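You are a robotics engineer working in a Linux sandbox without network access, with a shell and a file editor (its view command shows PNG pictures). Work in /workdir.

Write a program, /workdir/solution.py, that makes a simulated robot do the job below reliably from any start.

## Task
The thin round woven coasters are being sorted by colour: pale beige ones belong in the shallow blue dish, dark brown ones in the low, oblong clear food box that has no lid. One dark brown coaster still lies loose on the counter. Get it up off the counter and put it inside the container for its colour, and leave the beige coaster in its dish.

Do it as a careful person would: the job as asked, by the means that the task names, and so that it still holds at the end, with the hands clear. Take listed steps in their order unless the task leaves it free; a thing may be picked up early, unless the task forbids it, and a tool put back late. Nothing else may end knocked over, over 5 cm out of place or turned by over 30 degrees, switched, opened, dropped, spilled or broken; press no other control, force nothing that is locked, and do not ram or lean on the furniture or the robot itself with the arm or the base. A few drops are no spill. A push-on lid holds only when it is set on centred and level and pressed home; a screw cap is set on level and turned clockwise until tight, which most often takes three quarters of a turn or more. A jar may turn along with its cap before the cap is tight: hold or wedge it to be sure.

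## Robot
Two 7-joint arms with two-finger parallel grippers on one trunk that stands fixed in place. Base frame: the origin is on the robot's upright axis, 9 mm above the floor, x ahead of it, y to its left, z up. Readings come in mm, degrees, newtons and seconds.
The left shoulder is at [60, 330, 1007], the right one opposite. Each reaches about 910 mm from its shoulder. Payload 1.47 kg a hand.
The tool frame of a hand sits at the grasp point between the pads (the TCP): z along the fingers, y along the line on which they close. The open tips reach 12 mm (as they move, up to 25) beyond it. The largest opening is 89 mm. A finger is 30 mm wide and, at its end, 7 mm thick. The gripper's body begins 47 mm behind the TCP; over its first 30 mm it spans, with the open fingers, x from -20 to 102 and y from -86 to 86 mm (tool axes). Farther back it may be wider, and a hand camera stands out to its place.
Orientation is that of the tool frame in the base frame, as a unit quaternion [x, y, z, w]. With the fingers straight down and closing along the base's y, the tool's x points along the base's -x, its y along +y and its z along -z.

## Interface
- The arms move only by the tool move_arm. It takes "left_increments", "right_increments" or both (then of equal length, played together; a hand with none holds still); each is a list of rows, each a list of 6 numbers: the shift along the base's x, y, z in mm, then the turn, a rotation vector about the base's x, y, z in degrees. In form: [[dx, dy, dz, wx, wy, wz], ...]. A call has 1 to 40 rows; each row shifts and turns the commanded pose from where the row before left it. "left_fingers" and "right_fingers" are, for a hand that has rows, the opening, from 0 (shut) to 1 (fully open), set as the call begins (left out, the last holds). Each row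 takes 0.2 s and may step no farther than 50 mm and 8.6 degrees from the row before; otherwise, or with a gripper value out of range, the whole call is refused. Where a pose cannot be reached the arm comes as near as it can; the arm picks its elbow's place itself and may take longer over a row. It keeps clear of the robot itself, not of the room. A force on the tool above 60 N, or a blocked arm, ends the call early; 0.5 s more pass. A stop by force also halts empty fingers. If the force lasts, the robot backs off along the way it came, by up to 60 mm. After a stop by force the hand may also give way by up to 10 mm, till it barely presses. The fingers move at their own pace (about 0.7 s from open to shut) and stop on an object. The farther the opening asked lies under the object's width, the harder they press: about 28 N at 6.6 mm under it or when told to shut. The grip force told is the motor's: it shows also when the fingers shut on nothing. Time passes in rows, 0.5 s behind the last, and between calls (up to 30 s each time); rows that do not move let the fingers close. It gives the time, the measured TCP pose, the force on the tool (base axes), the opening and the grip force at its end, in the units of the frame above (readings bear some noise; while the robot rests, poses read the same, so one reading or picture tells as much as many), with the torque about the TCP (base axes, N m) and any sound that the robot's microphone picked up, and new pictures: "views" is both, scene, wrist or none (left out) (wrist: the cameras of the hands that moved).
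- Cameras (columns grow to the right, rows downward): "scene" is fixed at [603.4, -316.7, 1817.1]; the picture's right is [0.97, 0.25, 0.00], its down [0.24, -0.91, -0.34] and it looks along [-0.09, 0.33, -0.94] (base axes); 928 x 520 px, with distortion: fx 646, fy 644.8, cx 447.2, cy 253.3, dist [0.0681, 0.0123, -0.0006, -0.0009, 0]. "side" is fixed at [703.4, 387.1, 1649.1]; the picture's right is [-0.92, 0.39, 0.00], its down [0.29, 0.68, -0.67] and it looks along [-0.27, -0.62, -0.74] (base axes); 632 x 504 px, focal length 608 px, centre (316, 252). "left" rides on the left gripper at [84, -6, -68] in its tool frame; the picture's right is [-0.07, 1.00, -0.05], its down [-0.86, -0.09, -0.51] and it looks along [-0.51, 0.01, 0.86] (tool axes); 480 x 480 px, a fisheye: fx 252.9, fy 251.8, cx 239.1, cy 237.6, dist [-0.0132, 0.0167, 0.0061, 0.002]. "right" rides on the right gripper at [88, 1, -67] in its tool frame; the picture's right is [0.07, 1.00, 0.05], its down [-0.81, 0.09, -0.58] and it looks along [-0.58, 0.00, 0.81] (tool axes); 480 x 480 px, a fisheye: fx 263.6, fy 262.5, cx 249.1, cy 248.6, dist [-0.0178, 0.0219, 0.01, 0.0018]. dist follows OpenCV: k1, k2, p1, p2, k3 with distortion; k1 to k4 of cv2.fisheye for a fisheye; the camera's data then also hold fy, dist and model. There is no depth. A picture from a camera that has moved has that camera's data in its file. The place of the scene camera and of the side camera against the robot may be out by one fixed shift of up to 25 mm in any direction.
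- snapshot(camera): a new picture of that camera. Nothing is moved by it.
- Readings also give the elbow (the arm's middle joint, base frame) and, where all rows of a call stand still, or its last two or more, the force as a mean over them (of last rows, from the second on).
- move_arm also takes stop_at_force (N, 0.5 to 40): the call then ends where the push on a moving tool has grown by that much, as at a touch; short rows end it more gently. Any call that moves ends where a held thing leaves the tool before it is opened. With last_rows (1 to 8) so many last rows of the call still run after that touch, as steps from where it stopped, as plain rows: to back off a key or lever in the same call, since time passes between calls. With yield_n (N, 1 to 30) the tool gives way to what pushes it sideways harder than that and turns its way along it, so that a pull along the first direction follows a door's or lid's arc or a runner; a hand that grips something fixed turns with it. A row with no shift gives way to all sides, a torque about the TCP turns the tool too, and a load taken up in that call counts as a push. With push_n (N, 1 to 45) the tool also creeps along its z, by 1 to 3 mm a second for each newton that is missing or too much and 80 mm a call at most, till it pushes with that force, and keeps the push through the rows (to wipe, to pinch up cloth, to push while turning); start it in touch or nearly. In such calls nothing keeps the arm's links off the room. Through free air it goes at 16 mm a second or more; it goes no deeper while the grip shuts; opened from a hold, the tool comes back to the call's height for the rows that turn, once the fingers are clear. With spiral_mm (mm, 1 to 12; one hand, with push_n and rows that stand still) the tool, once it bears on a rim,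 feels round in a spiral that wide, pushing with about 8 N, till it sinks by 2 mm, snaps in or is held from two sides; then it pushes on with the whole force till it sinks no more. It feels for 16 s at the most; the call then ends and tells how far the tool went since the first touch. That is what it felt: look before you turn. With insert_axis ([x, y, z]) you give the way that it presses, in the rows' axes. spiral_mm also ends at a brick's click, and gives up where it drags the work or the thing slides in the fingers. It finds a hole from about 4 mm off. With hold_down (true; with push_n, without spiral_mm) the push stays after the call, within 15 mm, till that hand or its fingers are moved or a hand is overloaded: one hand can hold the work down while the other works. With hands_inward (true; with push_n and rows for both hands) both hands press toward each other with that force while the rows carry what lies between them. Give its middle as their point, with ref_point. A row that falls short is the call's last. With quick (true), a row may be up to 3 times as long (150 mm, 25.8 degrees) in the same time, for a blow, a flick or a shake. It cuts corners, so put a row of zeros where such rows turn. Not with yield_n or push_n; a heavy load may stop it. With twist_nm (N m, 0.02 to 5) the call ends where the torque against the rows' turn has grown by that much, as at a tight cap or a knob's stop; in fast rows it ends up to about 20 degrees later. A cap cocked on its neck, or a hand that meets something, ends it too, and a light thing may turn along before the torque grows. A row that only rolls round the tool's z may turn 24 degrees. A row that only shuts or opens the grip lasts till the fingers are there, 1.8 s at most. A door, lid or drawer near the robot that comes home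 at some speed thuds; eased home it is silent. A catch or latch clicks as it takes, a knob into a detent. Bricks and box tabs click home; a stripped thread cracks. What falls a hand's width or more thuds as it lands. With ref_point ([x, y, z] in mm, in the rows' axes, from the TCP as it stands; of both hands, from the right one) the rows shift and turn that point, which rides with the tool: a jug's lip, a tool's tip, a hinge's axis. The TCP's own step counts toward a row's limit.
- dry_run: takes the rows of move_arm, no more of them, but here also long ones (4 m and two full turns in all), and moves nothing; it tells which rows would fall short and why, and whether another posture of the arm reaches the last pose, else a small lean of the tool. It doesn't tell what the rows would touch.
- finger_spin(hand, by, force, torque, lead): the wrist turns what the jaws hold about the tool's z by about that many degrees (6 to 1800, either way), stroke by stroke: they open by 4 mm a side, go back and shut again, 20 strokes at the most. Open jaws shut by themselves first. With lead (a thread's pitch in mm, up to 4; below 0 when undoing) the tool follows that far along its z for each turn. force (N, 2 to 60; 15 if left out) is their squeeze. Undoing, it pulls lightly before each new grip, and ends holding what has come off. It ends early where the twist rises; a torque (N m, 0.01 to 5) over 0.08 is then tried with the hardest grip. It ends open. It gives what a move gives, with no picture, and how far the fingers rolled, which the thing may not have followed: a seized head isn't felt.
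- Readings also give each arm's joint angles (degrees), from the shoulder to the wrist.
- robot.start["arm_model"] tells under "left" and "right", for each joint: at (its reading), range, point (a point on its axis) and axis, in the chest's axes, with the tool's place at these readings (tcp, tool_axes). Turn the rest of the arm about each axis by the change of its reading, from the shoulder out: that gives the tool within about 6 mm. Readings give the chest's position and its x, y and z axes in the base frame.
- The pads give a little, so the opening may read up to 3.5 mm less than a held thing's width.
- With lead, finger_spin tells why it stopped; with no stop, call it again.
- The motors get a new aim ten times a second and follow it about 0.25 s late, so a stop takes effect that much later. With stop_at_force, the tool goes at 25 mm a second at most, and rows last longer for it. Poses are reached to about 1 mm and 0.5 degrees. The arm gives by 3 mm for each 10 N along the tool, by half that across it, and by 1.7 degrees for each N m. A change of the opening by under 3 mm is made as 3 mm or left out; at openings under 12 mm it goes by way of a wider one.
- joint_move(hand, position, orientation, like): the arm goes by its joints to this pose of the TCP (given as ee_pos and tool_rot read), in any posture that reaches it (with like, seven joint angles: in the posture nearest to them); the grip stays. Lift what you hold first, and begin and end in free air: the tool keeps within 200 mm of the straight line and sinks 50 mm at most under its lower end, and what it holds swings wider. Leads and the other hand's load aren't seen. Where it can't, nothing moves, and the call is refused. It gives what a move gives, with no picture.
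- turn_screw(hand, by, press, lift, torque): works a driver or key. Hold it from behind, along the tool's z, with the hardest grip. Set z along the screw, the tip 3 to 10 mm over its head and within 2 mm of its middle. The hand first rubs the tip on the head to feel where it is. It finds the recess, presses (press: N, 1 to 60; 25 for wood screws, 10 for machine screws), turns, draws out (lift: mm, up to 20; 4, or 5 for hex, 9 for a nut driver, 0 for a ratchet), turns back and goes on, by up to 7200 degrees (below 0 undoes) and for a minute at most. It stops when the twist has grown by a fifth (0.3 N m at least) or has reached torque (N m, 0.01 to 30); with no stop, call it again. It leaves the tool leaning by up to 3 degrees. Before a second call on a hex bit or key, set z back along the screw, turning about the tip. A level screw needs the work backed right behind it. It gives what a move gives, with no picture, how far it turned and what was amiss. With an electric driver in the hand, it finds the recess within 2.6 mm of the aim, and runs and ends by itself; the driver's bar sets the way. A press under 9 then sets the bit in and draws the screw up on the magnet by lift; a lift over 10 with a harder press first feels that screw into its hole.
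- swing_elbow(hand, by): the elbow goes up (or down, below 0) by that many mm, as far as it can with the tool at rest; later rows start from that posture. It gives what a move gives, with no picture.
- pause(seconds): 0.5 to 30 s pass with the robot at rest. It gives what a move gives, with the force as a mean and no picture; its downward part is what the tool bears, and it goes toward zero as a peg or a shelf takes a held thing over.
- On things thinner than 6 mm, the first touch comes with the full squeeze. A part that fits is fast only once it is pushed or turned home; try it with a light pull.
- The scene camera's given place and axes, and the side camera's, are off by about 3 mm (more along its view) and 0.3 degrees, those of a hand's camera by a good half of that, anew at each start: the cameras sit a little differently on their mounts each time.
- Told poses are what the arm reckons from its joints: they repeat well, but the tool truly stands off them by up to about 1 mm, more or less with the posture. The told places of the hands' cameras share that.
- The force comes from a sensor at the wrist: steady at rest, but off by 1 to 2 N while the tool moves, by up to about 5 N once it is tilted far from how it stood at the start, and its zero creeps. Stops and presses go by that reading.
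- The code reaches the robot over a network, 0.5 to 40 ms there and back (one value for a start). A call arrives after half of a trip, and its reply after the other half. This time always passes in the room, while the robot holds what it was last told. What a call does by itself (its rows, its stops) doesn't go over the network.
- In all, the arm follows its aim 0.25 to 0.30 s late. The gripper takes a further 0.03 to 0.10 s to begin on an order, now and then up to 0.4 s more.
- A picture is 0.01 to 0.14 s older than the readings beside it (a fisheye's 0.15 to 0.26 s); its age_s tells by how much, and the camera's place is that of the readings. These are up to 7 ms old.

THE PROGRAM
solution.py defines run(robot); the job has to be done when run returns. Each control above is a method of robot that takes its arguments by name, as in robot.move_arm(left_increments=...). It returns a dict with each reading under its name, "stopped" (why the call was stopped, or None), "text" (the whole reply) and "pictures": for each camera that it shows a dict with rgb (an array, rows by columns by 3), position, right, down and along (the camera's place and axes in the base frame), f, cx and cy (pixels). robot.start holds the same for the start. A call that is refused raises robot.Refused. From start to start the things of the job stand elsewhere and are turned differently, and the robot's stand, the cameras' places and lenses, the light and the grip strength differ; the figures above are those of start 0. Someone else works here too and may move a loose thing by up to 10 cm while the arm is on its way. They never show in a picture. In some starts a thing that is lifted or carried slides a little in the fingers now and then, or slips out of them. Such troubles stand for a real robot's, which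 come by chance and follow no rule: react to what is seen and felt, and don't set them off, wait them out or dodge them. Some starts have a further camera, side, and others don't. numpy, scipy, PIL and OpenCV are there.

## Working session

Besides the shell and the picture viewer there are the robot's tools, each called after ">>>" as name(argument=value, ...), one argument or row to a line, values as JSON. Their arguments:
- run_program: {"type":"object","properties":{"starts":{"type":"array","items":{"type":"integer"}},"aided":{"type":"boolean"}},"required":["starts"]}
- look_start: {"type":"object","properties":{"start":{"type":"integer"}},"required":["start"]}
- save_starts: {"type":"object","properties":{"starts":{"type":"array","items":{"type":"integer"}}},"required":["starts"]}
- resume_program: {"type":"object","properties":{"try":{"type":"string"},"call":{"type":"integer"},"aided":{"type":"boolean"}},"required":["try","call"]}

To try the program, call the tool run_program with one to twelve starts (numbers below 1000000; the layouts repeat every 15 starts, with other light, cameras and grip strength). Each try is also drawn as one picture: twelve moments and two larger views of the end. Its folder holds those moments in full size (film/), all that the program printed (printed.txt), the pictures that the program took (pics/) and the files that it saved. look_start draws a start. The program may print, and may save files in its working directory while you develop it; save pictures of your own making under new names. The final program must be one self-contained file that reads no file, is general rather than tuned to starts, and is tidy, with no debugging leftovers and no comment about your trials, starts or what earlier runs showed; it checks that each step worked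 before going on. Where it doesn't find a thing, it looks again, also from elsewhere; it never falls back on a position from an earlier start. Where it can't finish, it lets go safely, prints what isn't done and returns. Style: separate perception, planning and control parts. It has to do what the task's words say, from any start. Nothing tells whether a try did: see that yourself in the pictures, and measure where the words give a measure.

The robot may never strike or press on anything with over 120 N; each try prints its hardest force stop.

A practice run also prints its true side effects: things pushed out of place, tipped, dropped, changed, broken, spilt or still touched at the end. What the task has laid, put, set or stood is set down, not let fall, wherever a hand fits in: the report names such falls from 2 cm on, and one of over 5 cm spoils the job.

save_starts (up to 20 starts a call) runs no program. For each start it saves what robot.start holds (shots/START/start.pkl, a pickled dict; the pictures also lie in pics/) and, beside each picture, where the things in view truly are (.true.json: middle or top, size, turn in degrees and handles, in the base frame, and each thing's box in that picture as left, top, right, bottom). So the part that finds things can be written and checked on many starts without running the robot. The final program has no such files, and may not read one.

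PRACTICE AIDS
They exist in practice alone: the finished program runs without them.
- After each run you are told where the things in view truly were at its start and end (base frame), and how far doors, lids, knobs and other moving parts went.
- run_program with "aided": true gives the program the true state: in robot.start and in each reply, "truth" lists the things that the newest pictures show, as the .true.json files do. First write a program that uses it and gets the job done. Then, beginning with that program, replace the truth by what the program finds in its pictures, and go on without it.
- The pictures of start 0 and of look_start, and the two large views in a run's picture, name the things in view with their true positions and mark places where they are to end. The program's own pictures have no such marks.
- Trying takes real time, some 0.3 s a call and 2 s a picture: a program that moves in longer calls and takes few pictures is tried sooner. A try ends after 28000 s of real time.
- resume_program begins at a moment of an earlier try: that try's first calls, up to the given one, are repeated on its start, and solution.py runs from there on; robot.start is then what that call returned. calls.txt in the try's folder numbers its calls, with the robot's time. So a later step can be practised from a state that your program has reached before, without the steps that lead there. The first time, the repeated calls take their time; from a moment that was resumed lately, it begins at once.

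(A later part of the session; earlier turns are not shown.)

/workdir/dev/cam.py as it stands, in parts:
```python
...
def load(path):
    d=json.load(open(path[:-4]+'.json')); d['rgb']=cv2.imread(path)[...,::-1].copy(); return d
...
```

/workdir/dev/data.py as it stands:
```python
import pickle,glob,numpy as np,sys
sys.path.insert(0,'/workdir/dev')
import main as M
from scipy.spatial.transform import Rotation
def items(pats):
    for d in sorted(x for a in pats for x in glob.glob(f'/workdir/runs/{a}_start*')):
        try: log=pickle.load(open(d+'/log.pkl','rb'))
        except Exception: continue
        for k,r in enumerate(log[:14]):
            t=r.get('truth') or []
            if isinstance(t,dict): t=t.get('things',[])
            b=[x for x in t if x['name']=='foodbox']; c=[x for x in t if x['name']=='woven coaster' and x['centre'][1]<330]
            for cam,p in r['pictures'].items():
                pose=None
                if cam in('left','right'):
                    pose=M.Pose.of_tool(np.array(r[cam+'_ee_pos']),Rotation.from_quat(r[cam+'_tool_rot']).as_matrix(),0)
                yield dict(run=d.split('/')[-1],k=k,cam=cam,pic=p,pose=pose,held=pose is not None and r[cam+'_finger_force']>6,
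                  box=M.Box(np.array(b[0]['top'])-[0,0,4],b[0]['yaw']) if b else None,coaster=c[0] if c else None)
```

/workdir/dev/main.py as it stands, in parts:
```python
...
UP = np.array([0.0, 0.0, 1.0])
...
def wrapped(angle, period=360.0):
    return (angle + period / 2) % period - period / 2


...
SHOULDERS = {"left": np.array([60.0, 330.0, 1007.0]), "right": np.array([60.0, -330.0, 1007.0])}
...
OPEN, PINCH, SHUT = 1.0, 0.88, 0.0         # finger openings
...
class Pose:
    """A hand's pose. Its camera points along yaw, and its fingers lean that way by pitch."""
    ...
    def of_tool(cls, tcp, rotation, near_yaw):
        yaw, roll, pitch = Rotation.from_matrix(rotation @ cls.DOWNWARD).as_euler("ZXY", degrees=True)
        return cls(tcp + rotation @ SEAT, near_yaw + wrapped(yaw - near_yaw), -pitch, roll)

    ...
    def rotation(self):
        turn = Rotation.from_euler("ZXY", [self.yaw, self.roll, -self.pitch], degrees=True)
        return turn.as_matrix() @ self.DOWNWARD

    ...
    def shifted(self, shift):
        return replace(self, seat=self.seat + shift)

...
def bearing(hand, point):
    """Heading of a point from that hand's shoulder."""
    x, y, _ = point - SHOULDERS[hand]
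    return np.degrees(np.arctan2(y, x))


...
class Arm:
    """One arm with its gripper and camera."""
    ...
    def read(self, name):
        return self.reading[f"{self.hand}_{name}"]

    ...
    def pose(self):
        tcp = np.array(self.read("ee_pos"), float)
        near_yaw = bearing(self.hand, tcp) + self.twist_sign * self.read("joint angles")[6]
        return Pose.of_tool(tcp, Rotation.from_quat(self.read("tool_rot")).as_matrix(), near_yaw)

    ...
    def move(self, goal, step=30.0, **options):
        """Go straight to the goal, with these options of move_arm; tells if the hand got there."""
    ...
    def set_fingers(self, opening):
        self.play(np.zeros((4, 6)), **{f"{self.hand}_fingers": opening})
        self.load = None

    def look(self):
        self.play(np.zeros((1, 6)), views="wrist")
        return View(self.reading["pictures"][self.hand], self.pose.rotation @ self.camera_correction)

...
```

```bash
cd /workdir && python3 dev/sum.py 021; for s in 34 29; do echo == $s; grep -v "true box" runs/021_start$s/trace.txt | grep -v "choose  -> None" | cut -c1-230 | sed -n 19,42p; done; echo == 40;  grep -v "true box" runs/021_start40/trace.txt | grep -v "choose  -> None" | cut -c1-200 | sed -n 19,120p
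```

```text
021_start27 L12 l survey push push pick place! put_back pick place  coaster[625.0, 212.0]->[597.0, 296.0] coaster[597.0, 296.0]->[587.0, 234.0] coaster[587.0, 234.0]->[573.0, 238.0] end[ 0. -1.  3.] | 
021_start29 L14 r survey push survey! survey! survey!  end[-327. -277.  275.] |  dark coaster or the food box can't be found.
021_start30 L0 r survey push push pick place! put_back pick place  coaster[762.0, -27.0]->[739.0, -26.0] end[-3.  1.  3.] | 
021_start34 L4 rl survey push survey! survey! survey!  end[-348.  279.  274.] |  dark coaster or the food box can't be found.
021_start39 L9 l survey push REACH push REACH approach! REACH approach! REACH approach! REACH approach! REACH approach! REACH approach! REACH approach! REACH approach! REACH approach!  coaster[779.0, 96.0]->[704.0, 99.0] end[225. 411.  10.] | in the food box, as every attempt has failed.
021_start40 L10 lr survey push push pick place! put_back survey! survey! survey!  coaster[811.0, 138.0]->[800.0, 40.0] coaster[800.0, 40.0]->[737.0, 62.0] end[-289.  322.  283.] |  dark coaster or the food box can't be found.
== 34
  25.5 find_coaster  -> [682.15, 102.16, 935.72] [0.04s]
  25.5 survey  -> True [4.68s]
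       hand left
  29.9 move (Pose[ 430. -330. 1207.] y0 p55 r0, 30) -> True [0.01s]
  29.9 choose  -> (1.00, Pose[682.1  70.2 929. ] y-90 p30 r0, Pose[682.1 162.2 929. ] y-90 p30 r0) [0.09s]
       fingers 1.0 88.7 0.1
  35.6 move (Pose[ 682.1   70.2 1012.3] y-90 p30 r0, 30) -> True [0.01s]
  39.0 move (Pose[682.1  70.2 941. ] y-90 p30 r0){'stop_at_force': 4} -> True [0.00s]
       STOP stopped in row 8 (left hand): the force on the tool changed by as much as was asked; the commanded pose now li [([682.6, 63.2, 947.0], [0.4, -0.1, 1.4], [0.07, 0.08, 0.0])]
  41.1 move (Pose[682.1  70.2 917. ] y-90 p30 r0){'step': 2, 'stop_at_force': 3} -> False [0.00s]
  41.8 move (Pose[682.6  70.1 930.3] y-90 p30 r0) -> True [0.00s]
  47.0 move (Pose[682.6 162.3 930.1] y-90 p30 r0){'step': 5, 'stop_at_force': 6} -> True [0.01s]
  47.7 move (Pose[682.4 152.1 930.5] y-90 p30 r0) -> True [0.00s]
  49.6 move (Pose[ 682.6  152.4 1012.5] y-90 p30 r0){'step': 12} -> True [0.01s]
  52.6 move (Pose[ 599.9  188.7 1022.2] y-15 p15 r0, 30) -> True [0.01s]
       fingers 1.0 88.7 0.5
       true coaster [595.0, 190.0, 1026.0] tilt 15
  54.6 find_coaster  -> None [0.05s]
  54.6 push  -> None [0.13s]
  57.4 move (Pose[ 430.  330. 1207.] y0 p55 r0, 30) -> True [0.01s]
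  58.1 move (Pose[ 430.  330. 1207.] y0 p55 r0) -> True [0.00s]
  58.9 move (Pose[ 430. -330. 1207.] y0 p55 r0) -> True [0.00s]
  60.4 find_coaster  -> None [2.03s]
  60.4 survey  -> False [2.14s]
== 29
       true coaster [834.0, 271.0, 942.0] tilt 0
  27.5 find_coaster  -> [640.47, 93.26, 933.38] [0.04s]
  27.5 survey  -> True [4.76s]
       hand right
  27.5 choose  -> (1.00, Pose[640.5 125.3 926.3] y90 p30 r0, Pose[640.5  33.3 926.3] y90 p30 r0) [0.09s]
       fingers 1.0 88.8 0.0
  32.9 move (Pose[ 640.5  125.3 1011.7] y90 p32 r-2, 30) -> True [0.00s]
  36.4 move (Pose[640.5 125.3 938.3] y90 p30 r0){'stop_at_force': 4} -> True [0.00s]
       STOP stopped in row 7 (right hand): the force on the tool changed by as much as was asked; the commanded pose now l [([640.3, 132.0, 946.7], [0.9, 1.1, -0.2], [-0.09, 0.15, 0.07])]
  38.3 move (Pose[640.5 125.3 914.3] y90 p30 r0){'step': 2, 'stop_at_force': 3} -> False [0.00s]
  39.0 move (Pose[640.3 124.9 930. ] y90 p30 r0) -> True [0.00s]
  43.4 move (Pose[640.3  33.2 929.8] y90 p30 r-0){'step': 5, 'stop_at_force': 6} -> True [0.01s]
  44.2 move (Pose[640.4  43.2 929.6] y90 p30 r-0) -> True [0.00s]
  46.1 move (Pose[ 641.2   42.4 1009.7] y90 p30 r-0){'step': 12} -> True [0.01s]
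  48.7 move (Pose[ 568.1  -16.4 1019.4] y32 p15 r0, 30) -> True [0.01s]
       fingers 1.0 88.8 0.2
       true coaster [564.0, -18.0, 1024.0] tilt 15
       true coaster [834.0, 271.0, 942.0] tilt 0
  50.8 find_coaster  -> None [0.05s]
  50.8 push  -> None [0.13s]
  54.2 move (Pose[ 430. -330. 1207.] y0 p55 r0, 30) -> True [0.01s]
  55.0 move (Pose[ 430.  330. 1207.] y0 p55 r0) -> True [0.00s]
  55.7 move (Pose[ 430. -330. 1207.] y0 p55 r0) -> True [0.00s]
       true coaster [425.0, -329.0, 1207.0] tilt 25
== 40
  27.1 find_coaster  -> [812.56, 139.32, 926.88] [0.03s]
  27.1 survey  -> True [4.93s]
       hand left
  27.1 choose  -> (1.00, Pose[844.1 144.9 920.2] y10 p40 r0, Pose[753.5 128.9 920.2] y10 p40 r0) [0.05s]
       fingers 1.0 88.8 0.0
  32.7 move (Pose[ 844.1  144.9 1003.5] y10 p40 r0, 30) -> True [0.00s]
  36.0 move (Pose[844.1 144.9 932.2] y10 p40 r0){'stop_at_force': 4} -> True [0.00s]
       STOP stopped in row 9 (left hand): the force on the tool changed by as much as was asked; the commanded pose now li [([847.8, 146.4, 937.2], [0.2, -0.5, -1.0], [0.1, -0.14, 0.06])]
  38.4 move (Pose[844.1 144.9 908.2] y10 p40 r0){'step': 2, 'stop_at_force': 3} -> False [0.01s]
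  39.2 move (Pose[844.  145.8 919.6] y10 p40 r0) -> True [0.00s]
  43.6 move (Pose[753.2 129.9 918.8] y10 p40 r-0){'step': 5, 'stop_at_force': 6} -> True [0.01s]
  44.3 move (Pose[761.6 131.4 920.1] y10 p40 r-0) -> True [0.00s]
  46.4 move (Pose[ 762.   131.7 1003.7] y10 p40 r-0){'step': 12} -> True [0.00s]
  49.1 move (Pose[ 667.   152.  1013.4] y-16 p15 r0, 30) -> True [0.00s]
       fingers 1.0 88.8 0.0
       true coaster [800.0, 40.0, 922.0] tilt 0
  51.9 find_coaster  -> [802.15, 41.19, 926.7] [0.03s]
  51.9 push  -> None [0.11s]
       hand left
  51.9 choose  -> (0.00, Pose[851.   23.4 928.6] y-20 p50 r0, Pose[774.   51.4 928.6] y-20 p50 r0) [0.05s]
       fingers 0.0 0.0 23.0
  58.2 move (Pose[ 851.    23.4 1012. ] y-20 p50 r0, 30) -> True [0.01s]
  61.6 move (Pose[851.   23.4 940.6] y-20 p50 r0){'stop_at_force': 4} -> True [0.00s]
       STOP stopped in row 10 (left hand): the force on the tool changed by as much as was asked; the commanded pose now l [([851.6, 23.7, 945.4], [0.2, -0.8, -1.4], [0.0, -0.22, 0.1])]
  64.2 move (Pose[851.   23.4 916.6] y-20 p50 r0){'step': 2, 'stop_at_force': 3} -> False [0.00s]
  64.9 move (Pose[851.3  23.8 927.4] y-20 p50 r-0) -> True [0.00s]
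  68.8 move (Pose[774.1  51.9 926.7] y-20 p50 r-0){'step': 5, 'stop_at_force': 6} -> True [0.01s]
  70.3 move (Pose[782.6  48.3 928.6] y-20 p50 r-0) -> True [0.00s]
  73.0 move (Pose[ 782.7   47.1 1012. ] y-20 p50 r-0){'step': 12} -> True [0.00s]
  74.5 move (Pose[ 661.9   94.4 1013.4] y-21 p15 r0, 30) -> True [0.01s]
       fingers 1.0 88.8 0.0
       true coaster [737.0, 62.0, 922.0] tilt 0
  77.3 find_coaster  -> [739.39, 63.0, 927.02] [0.03s]
  77.3 push  -> None [0.11s]
       hand left
  77.3 choose  -> (Pose[766.1  45.4 920.2] y-33 p30 r0, Pose[ 698.1 -117.5  939.7] y-14 p25 r-0) [0.32s]
  79.0 move (Pose[ 766.1   45.4 1003.5] y-33 p30 r0, 30) -> True [0.00s]
       true coaster [737.0, 62.0, 922.0] tilt 0
  79.8 find_coaster  -> [738.79, 62.35, 927.06] [0.03s]
  79.8 approach  -> Pose[765.5  44.7 920.2] y-33 p30 r0 [0.06s]
  83.2 move (Pose[765.5  44.7 932.2] y-33 p30 r0){'stop_at_force': 4} -> True [0.01s]
       STOP stopped in row 10 (left hand): the force on the tool changed by as much as was asked; the commanded pose now l [([771.5, 40.6, 936.3], [0.2, -0.5, -0.1], [0.03, -0.04, 0.03])]
  85.7 move (Pose[765.5  44.7 908.2] y-33 p30 r0){'step': 2, 'stop_at_force': 3} -> False [0.00s]
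       true coaster [737.0, 62.0, 922.0] tilt 0
  86.4 track_coaster  -> ([738.37, 62.45, 927.0], [0.0, 0.0, 1.0]) [0.01s]
  87.2 move (Pose[765.7  44.5 919.3] y-34 p30 r-0) -> True [0.00s]
  89.7 move (Pose[733.4  65.8 919.3] y-33 p30 r0){'step': 4} -> True [0.01s]
       fingers 0.88 88.8 24.3
  91.2 pick  -> True [0.05s]
  93.1 move (Pose[ 733.2   66.  1002.6] y-33 p30 r0){'step': 12} -> True [0.00s]
  96.0 move (Pose[ 610.8  -95.6 1022.7] y-14 p15 r0, 20) -> True [0.01s]
       true coaster [607.0, -94.0, 1024.0] tilt 15
  96.7 track_coaster  -> ([608.78, -93.52, 1026.65], [0.25, -0.06, 0.97]) [0.15s]
       load [-16.08, 0.0, 6.63] tilt 30.0 camera [-1.31, 1.51, 2.26]
  96.7 find_box  -> (0.91, Box[ 692.4 -116.7  917.4] 75.8) [0.24s]
  96.7 place  -> False [0.43s]
  99.8 move (Pose[ 733.4   65.8 1003.3] y-33 p30 r0, 20) -> True [0.01s]
 103.4 move (Pose[733.4  65.8 931.3] y-33 p30 r0){'stop_at_force': 4} -> True [0.01s]
       STOP stopped in row 8 (left hand): the force on the tool changed by as much as was asked; the commanded pose now li [([739.7, 62.5, 938.2], [-0.3, -0.2, -0.8], [-0.06, -0.11, 0.03])]
 105.6 move (Pose[733.4  65.8 907.3] y-33 p30 r0){'step': 2, 'stop_at_force': 3} -> False [0.01s]
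       fingers 1.0 88.8 0.2
 106.9 put_back  -> None [0.03s]
 108.8 move (Pose[ 733.8   66.4 1001.6] y-33 p30 r-0){'step': 12} -> True [0.00s]
 110.2 move (Pose[ 654.7   97.3 1011.5] y-21 p15 r0, 30) -> True [0.00s]
       true coaster [651.0, 100.0, 1014.0] tilt 15
 110.9 find_coaster  -> None [0.05s]
 114.3 move (Pose[ 430.  330. 1207.] y0 p55 r0, 30) -> True [0.01s]
 115.0 move (Pose[ 430.  330. 1207.] y0 p55 r0) -> True [0.01s]
 115.8 move (Pose[ 430. -330. 1207.] y0 p55 r0) -> True [0.00s]
 117.2 find_coaster  -> None [0.79s]
 117.2 find_box  -> (1.00, Box[ 703.2 -128.6  910.3] 76.1) [1.01s]
 117.2 find_box  -> (1.00, Box[ 702.5 -106.5  909.6] 75.2) [1.02s]
 117.2 find_box  -> (1.00, Box[ 700.1 -118.   923. ] 75.9) [1.05s]
 117.2 find_box  -> (0.75, Box[ 697.6 -109.3  916.4] 75.7) [1.07s]
 117.2 agreed_box  -> Box[ 703.2 -128.6  910.3] 76.1 [0.00s]
       hand right
 125.8 move (Pose[ 622.1 -154.  1011.5] y17 p15 r0, 30) -> True [0.01s]
 127.3 find_box  -> (1.00, Box[ 691.3 -115.3  918.6] 75.5) [0.22s]
 128.3 move (Pose[ 622.1 -154.  1011.5] y17 p15 r0, 30) -> True [0.00s]
 129.0 find_coaster  -> None [0.05s]
 129.0 survey  -> False [5.53s]
 131.9 move (Pose[ 430. -330. 1207.] y0 p55 r0, 30) -> True [0.01s]
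 133.4 move (Pose[ 407.7  456.5 1207. ] y20 p55 r0) -> True [0.00s]
 134.9 move (Pose[ 407.7 -203.5 1207. ] y20 p55 r0) -> True [0.00s]
 136.4 find_coaster  -> None [0.80s]
 136.4 find_box  -> (0.00, None) [1.01s]
 136.4 find_box  -> (1.00, Box[ 699.  -111.1  912.4] 75.5) [1.04s]
 136.4 find_box  -> (1.00, Box[ 700.1 -118.1  922.7] 75.9) [1.03s]
 136.4 find_box  -> (0.75, Box[ 697.8 -108.9  915.9] 75.7) [1.01s]
 136.4 agreed_box  -> Box[ 699.  -111.1  912.4] 75.5 [0.00s]
       hand right
 144.5 move (Pose[ 618.6 -138.7 1011.5] y19 p15 r0, 30) -> True [0.01s]
 146.0 find_box  -> (0.99, Box[ 691.3 -115.1  918.4] 75.5) [0.21s]
 147.0 move (Pose[ 618.6 -138.7 1011.5] y19 p15 r0, 30) -> True [0.00s]
 147.7 find_coaster  -> None [0.05s]
 147.7 survey  -> False [5.42s]
 150.7 move (Pose[ 430. -330. 1207.] y0 p55 r0, 30) -> True [0.01s]
 153.1 move (Pose[ 407.7  203.5 1207. ] y-20 p55 r0) -> True [0.01s]
 154.6 move (Pose[ 407.7 -456.5 1207. ] y-20 p55 r0) -> True [0.00s]
       true coaster [403.0, 206.0, 1206.0] tilt 25
       true coaster [403.0, 206.0, 1206.0] tilt 25
       true coaster [403.0, 206.0, 1206.0] tilt 25
```

```bash
cd /workdir && grep -v "true box" runs/021_start39/trace.txt | grep -v "choose  -> None" | cut -c1-330 | sed -n 19,52p; sed -n 12,26p runs/021_start34/calls.txt; grep -n "true coaster\|push  \|choose  -> (" runs/021_start30/trace.txt runs/021_start27/trace.txt | cut -c1-170
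```

```text
       true coaster [866.0, 268.0, 943.0] tilt 0
  28.6 find_coaster  -> [780.89, 96.85, 938.61] [0.03s]
  28.6 survey  -> True [4.95s]
       hand left
  28.6 choose  -> (1.00, Pose[812.9  96.9 932.5] y-0 p60 r0, Pose[720.9  96.9 932.5] y-0 p60 r0) [0.05s]
       fingers 1.0 88.8 0.1
  35.0 move (Pose[ 812.9   96.9 1016. ] y-0 p60 r0, 30) -> True [0.01s]
  38.4 move (Pose[812.9  96.9 944.5] y-0 p60 r0){'stop_at_force': 4} -> True [0.00s]
       STOP stopped in row 11 (left hand): the force on the tool changed by as much as was asked; the commanded pose now l [([809.8, 96.7, 948.6], [0.0, 0.0, 0.4], [0.02, 0.01, 0.0])]
  41.0 move (Pose[812.9  96.9 920.5] y-0 p60 r0){'step': 2, 'stop_at_force': 3} -> False [0.00s]
  41.8 move (Pose[812.7  96.7 930.8] y-0 p60 r0) -> True [0.00s]
  46.1 move (Pose[721.   97.4 930.4] y0 p60 r0){'step': 5, 'stop_at_force': 6} -> True [0.01s]
  46.9 move (Pose[731.1  96.9 930.5] y0 p60 r0) -> True [0.00s]
  49.0 move (Pose[ 730.9   97.  1016.1] y0 p60 r0){'step': 12} -> True [0.00s]
  51.5 move (Pose[ 635.8  125.3 1025.7] y-20 p15 r0, 30) -> True [0.00s]
       fingers 1.0 88.8 0.0
       true coaster [774.0, 99.0, 932.0] tilt 0
       true coaster [866.0, 268.0, 943.0] tilt 0
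  53.6 find_coaster  -> [775.49, 99.3, 938.57] [0.03s]
  53.6 push  -> None [0.11s]
       hand left
  53.6 choose  -> (0.00, Pose[827.7 104.9 939. ] y-30 p60 r0, Pose[745.7 104.9 939. ] y-30 p60 r0) [0.05s]
       fingers 0.0 0.0 22.8
  60.6 move (Pose[ 827.7  104.9 1022.5] y-30 p60 r0, 30) -> True [0.00s]
  64.0 move (Pose[827.7 104.9 951. ] y-30 p60 r0){'stop_at_force': 4} -> True [0.01s]
       STOP stopped in row 11 (left hand): the force on the tool changed by as much as was asked; the commanded pose now l [([825.3, 105.9, 956.0], [0.4, -0.3, 0.6], [0.0, -0.02, 0.02])]
  66.7 move (Pose[827.7 104.9 927. ] y-30 p60 r0){'step': 2, 'stop_at_force': 3} -> False [0.01s]
  67.4 move (Pose[827.8 104.4 938.2] y-30 p60 r0) -> True [0.00s]
  71.3 move (Pose[745.6 104.3 937.6] y-30 p60 r0){'step': 5, 'stop_at_force': 6} -> True [0.01s]
  72.1 move (Pose[754.6 104.7 940.1] y-30 p60 r0) -> True [0.00s]
  74.2 move (Pose[ 753.4  104.4 1022.5] y-30 p60 r0){'step': 12} -> True [0.00s]
       REACH time: 75.9
left_ee_pos: [689.0, 114.8, 1042.7]
left_tool_rot: [0.933, -0.199, 0.293, 0.064]
12 31.3 s move_arm
13 35.6 s move_arm
14 39.0 s move_arm
15 41.1 s move_arm
16 41.8 s move_arm
17 47.0 s move_arm
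18 47.7 s move_arm
19 49.6 s move_arm
20 52.6 s move_arm
21 53.9 s move_arm
22 54.6 s move_arm
23 57.4 s move_arm
24 58.1 s move_arm
25 58.9 s move_arm
26 59.6 s move_arm
runs/021_start30/trace.txt:3:       true coaster [762.0, -27.0, 914.0] tilt 0
runs/021_start30/trace.txt:5:       true coaster [762.0, -27.0, 914.0] tilt 0
runs/021_start30/trace.txt:7:       true coaster [762.0, -27.0, 914.0] tilt 0
runs/021_start30/trace.txt:9:       true coaster [762.0, -27.0, 914.0] tilt 0
runs/021_start30/trace.txt:19:       true coaster [762.0, -27.0, 914.0] tilt 0
runs/021_start30/trace.txt:23:       true coaster [762.0, -27.0, 914.0] tilt 0
runs/021_start30/trace.txt:25:       true coaster [811.0, 209.0, 925.0] tilt 0
runs/021_start30/trace.txt:29:  25.5 choose  -> (1.00, Pose[795.2 -26.7 911.2] y-0 p50 r0, Pose[703.2 -26.7 911.2] y-0 p50 r0) [0.05s]
runs/021_start30/trace.txt:41:       true coaster [760.0, -26.0, 914.0] tilt 0
runs/021_start30/trace.txt:43:       true coaster [811.0, 209.0, 925.0] tilt 0
runs/021_start30/trace.txt:45:  49.8 push  -> None [0.11s]
runs/021_start30/trace.txt:47:  49.8 choose  -> (0.00, Pose[812.8 -20.1 917.7] y-30 p60 r0, Pose[730.8 -20.1 917.7] y-30 p60 r0) [0.06s]
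runs/021_start30/trace.txt:60:       true coaster [739.0, -26.0, 914.0] tilt 0
runs/021_start30/trace.txt:62:       true coaster [811.0, 209.0, 925.0] tilt 0
runs/021_start30/trace.txt:64:  75.7 push  -> None [0.11s]
runs/021_start30/trace.txt:66:  75.7 choose  -> (Pose[761.5  -2.3 911.2] y48 p30 r0, Pose[ 575.  -169.   926.2] y36 p10 r-0) [0.44s]
runs/021_start30/trace.txt:68:       true coaster [739.0, -26.0, 914.0] tilt 0
runs/021_start30/trace.txt:70:       true coaster [811.0, 209.0, 925.0] tilt 0
runs/021_start30/trace.txt:76:       true coaster [739.0, -26.0, 914.0] tilt 0
runs/021_start30/trace.txt:78:       true coaster [811.0, 209.0, 925.0] tilt 0
runs/021_start30/trace.txt:86:       true coaster [506.0, -218.0, 1016.0] tilt 15
runs/021_start30/trace.txt:100:       true coaster [738.0, -27.0, 914.0] tilt 0
runs/021_start30/trace.txt:102:       true coaster [811.0, 209.0, 925.0] tilt 0
runs/021_start30/trace.txt:105: 113.2 choose  -> (Pose[749.2   2.6 911.5] y72 p30 r0, Pose[ 574.5 -169.   926.5] y36 p10 r-0) [0.46s]
runs/021_start30/trace.txt:107:       true coaster [738.0, -27.0, 914.0] tilt 0
runs/021_start30/trace.txt:109:       true coaster [811.0, 209.0, 925.0] tilt 0
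runs/021_start30/trace.txt:115:       true coaster [738.0, -27.0, 914.0] tilt 0
runs/021_start30/trace.txt:117:       true coaster [811.0, 209.0, 925.0] tilt 0
runs/021_start30/trace.txt:125:       true coaster [505.0, -218.0, 1017.0] tilt 15
runs/021_start30/trace.txt:131:       true coaster [570.0, -172.0, 1005.0] tilt 10
runs/021_start30/trace.txt:141:       true coaster [568.0, -171.0, 918.0] tilt 0
runs/021_start27/trace.txt:3:       true coaster [625.0, 212.0, 932.0] tilt 0
runs/021_start27/trace.txt:5:       true coaster [625.0, 212.0, 932.0] tilt 0
runs/021_start27/trace.txt:7:       true coaster [625.0, 212.0, 932.0] tilt 0
runs/021_start27/trace.txt:9:       true coaster [625.0, 212.0, 932.0] tilt 0
runs/021_start27/trace.txt:19:       true coaster [625.0, 212.0, 932.0] tilt 0
runs/021_start27/trace.txt:23:       true coaster [625.0, 212.0, 932.0] tilt 0
runs/021_start27/trace.txt:28:  26.0 choose  -> (1.00, Pose[625.6 245.8 922.9] y90 p15 r0, Pose[625.6 153.8 922.9] y90 p15 r0) [0.10s]
runs/021_start27/trace.txt:40:       true coaster [597.0, 296.0, 932.0] tilt 0
runs/021_start27/trace.txt:43:  52.0 push  -> None [0.11s]
runs/021_start27/trace.txt:45:  52.0 choose  -> (0.00, Pose[596.7 356.  935.4] y75 p15 r0, Pose[596.7 274.  935.4] y75 p15 r0) [0.08s]
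runs/021_start27/trace.txt:57:       true coaster [587.0, 234.0, 932.0] tilt 0
runs/021_start27/trace.txt:60:  78.2 push  -> None [0.13s]
runs/021_start27/trace.txt:62:  78.2 choose  -> (Pose[619.2 229.5 922.9] y-10 p10 r0, Pose[627.2 -16.4 937.9] y-60 p10 r0) [0.68s]
runs/021_start27/trace.txt:64:       true coaster [587.0, 234.0, 932.0] tilt 0
runs/021_start27/trace.txt:71:       true coaster [587.0, 234.0, 932.0] tilt 0
runs/021_start27/trace.txt:80:       true coaster [578.0, 69.0, 1026.0] tilt 6
runs/021_start27/trace.txt:94:       true coaster [573.0, 238.0, 932.0] tilt 0
runs/021_start27/trace.txt:98: 112.1 choose  -> (Pose[599.3 219.8 928.7] y-34 p10 r0, Pose[625.8 -17.8 943.7] y-60 p10 r0) [0.67s]
runs/021_start27/trace.txt:100:       true coaster [573.0, 238.0, 932.0] tilt 0
runs/021_start27/trace.txt:107:       true coaster [573.0, 238.0, 932.0] tilt 0
runs/021_start27/trace.txt:116:       true coaster [576.0, 69.0, 1027.0] tilt 6
runs/021_start27/trace.txt:122:       true coaster [625.0, -14.0, 1015.0] tilt 1
runs/021_start27/trace.txt:132:       true coaster [624.0, -14.0, 936.0] tilt 0
```

View /workdir/runs/021_start39/film.png

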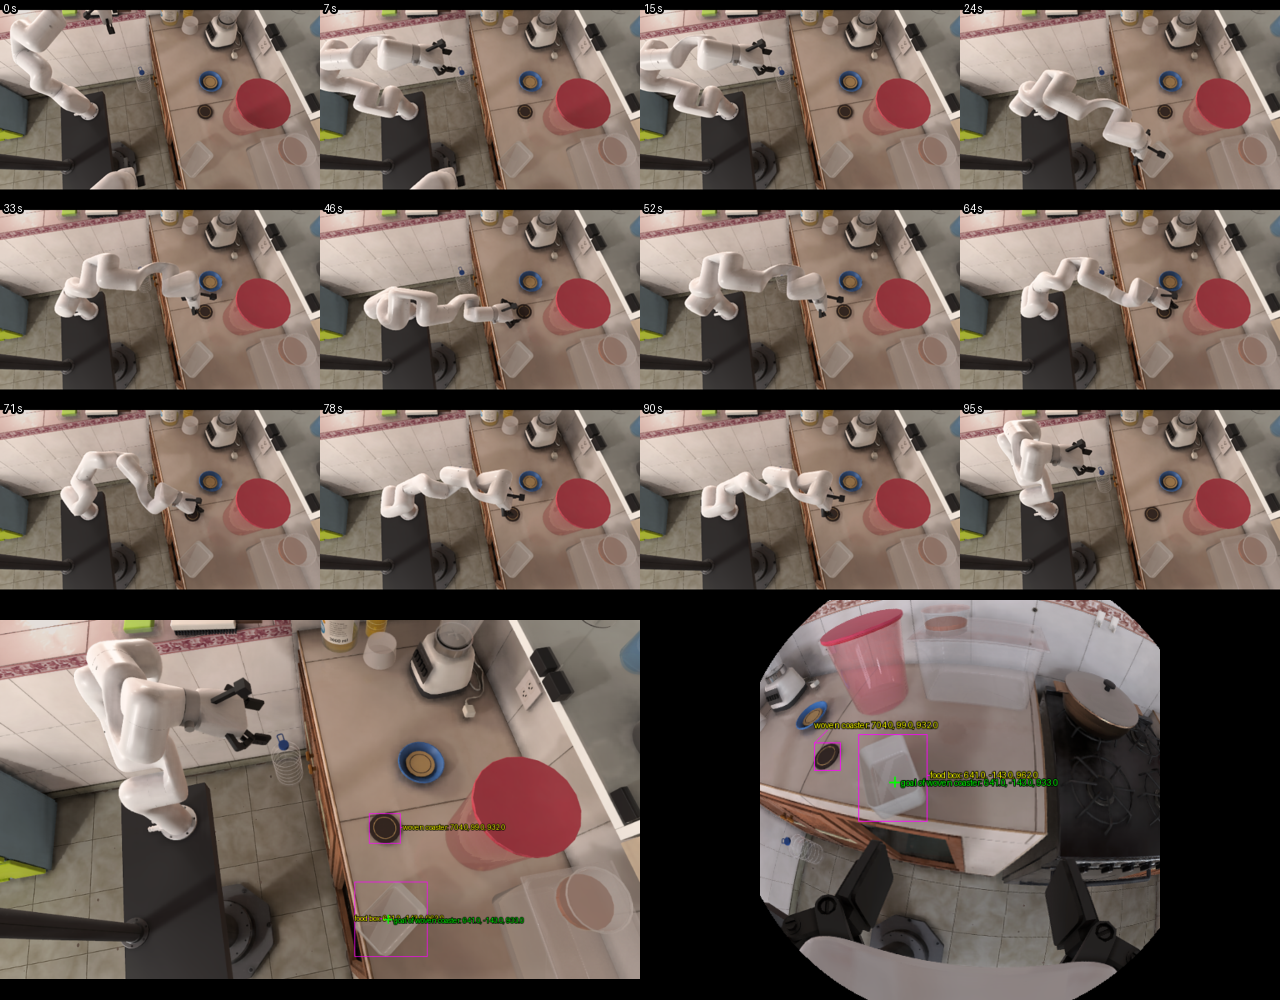

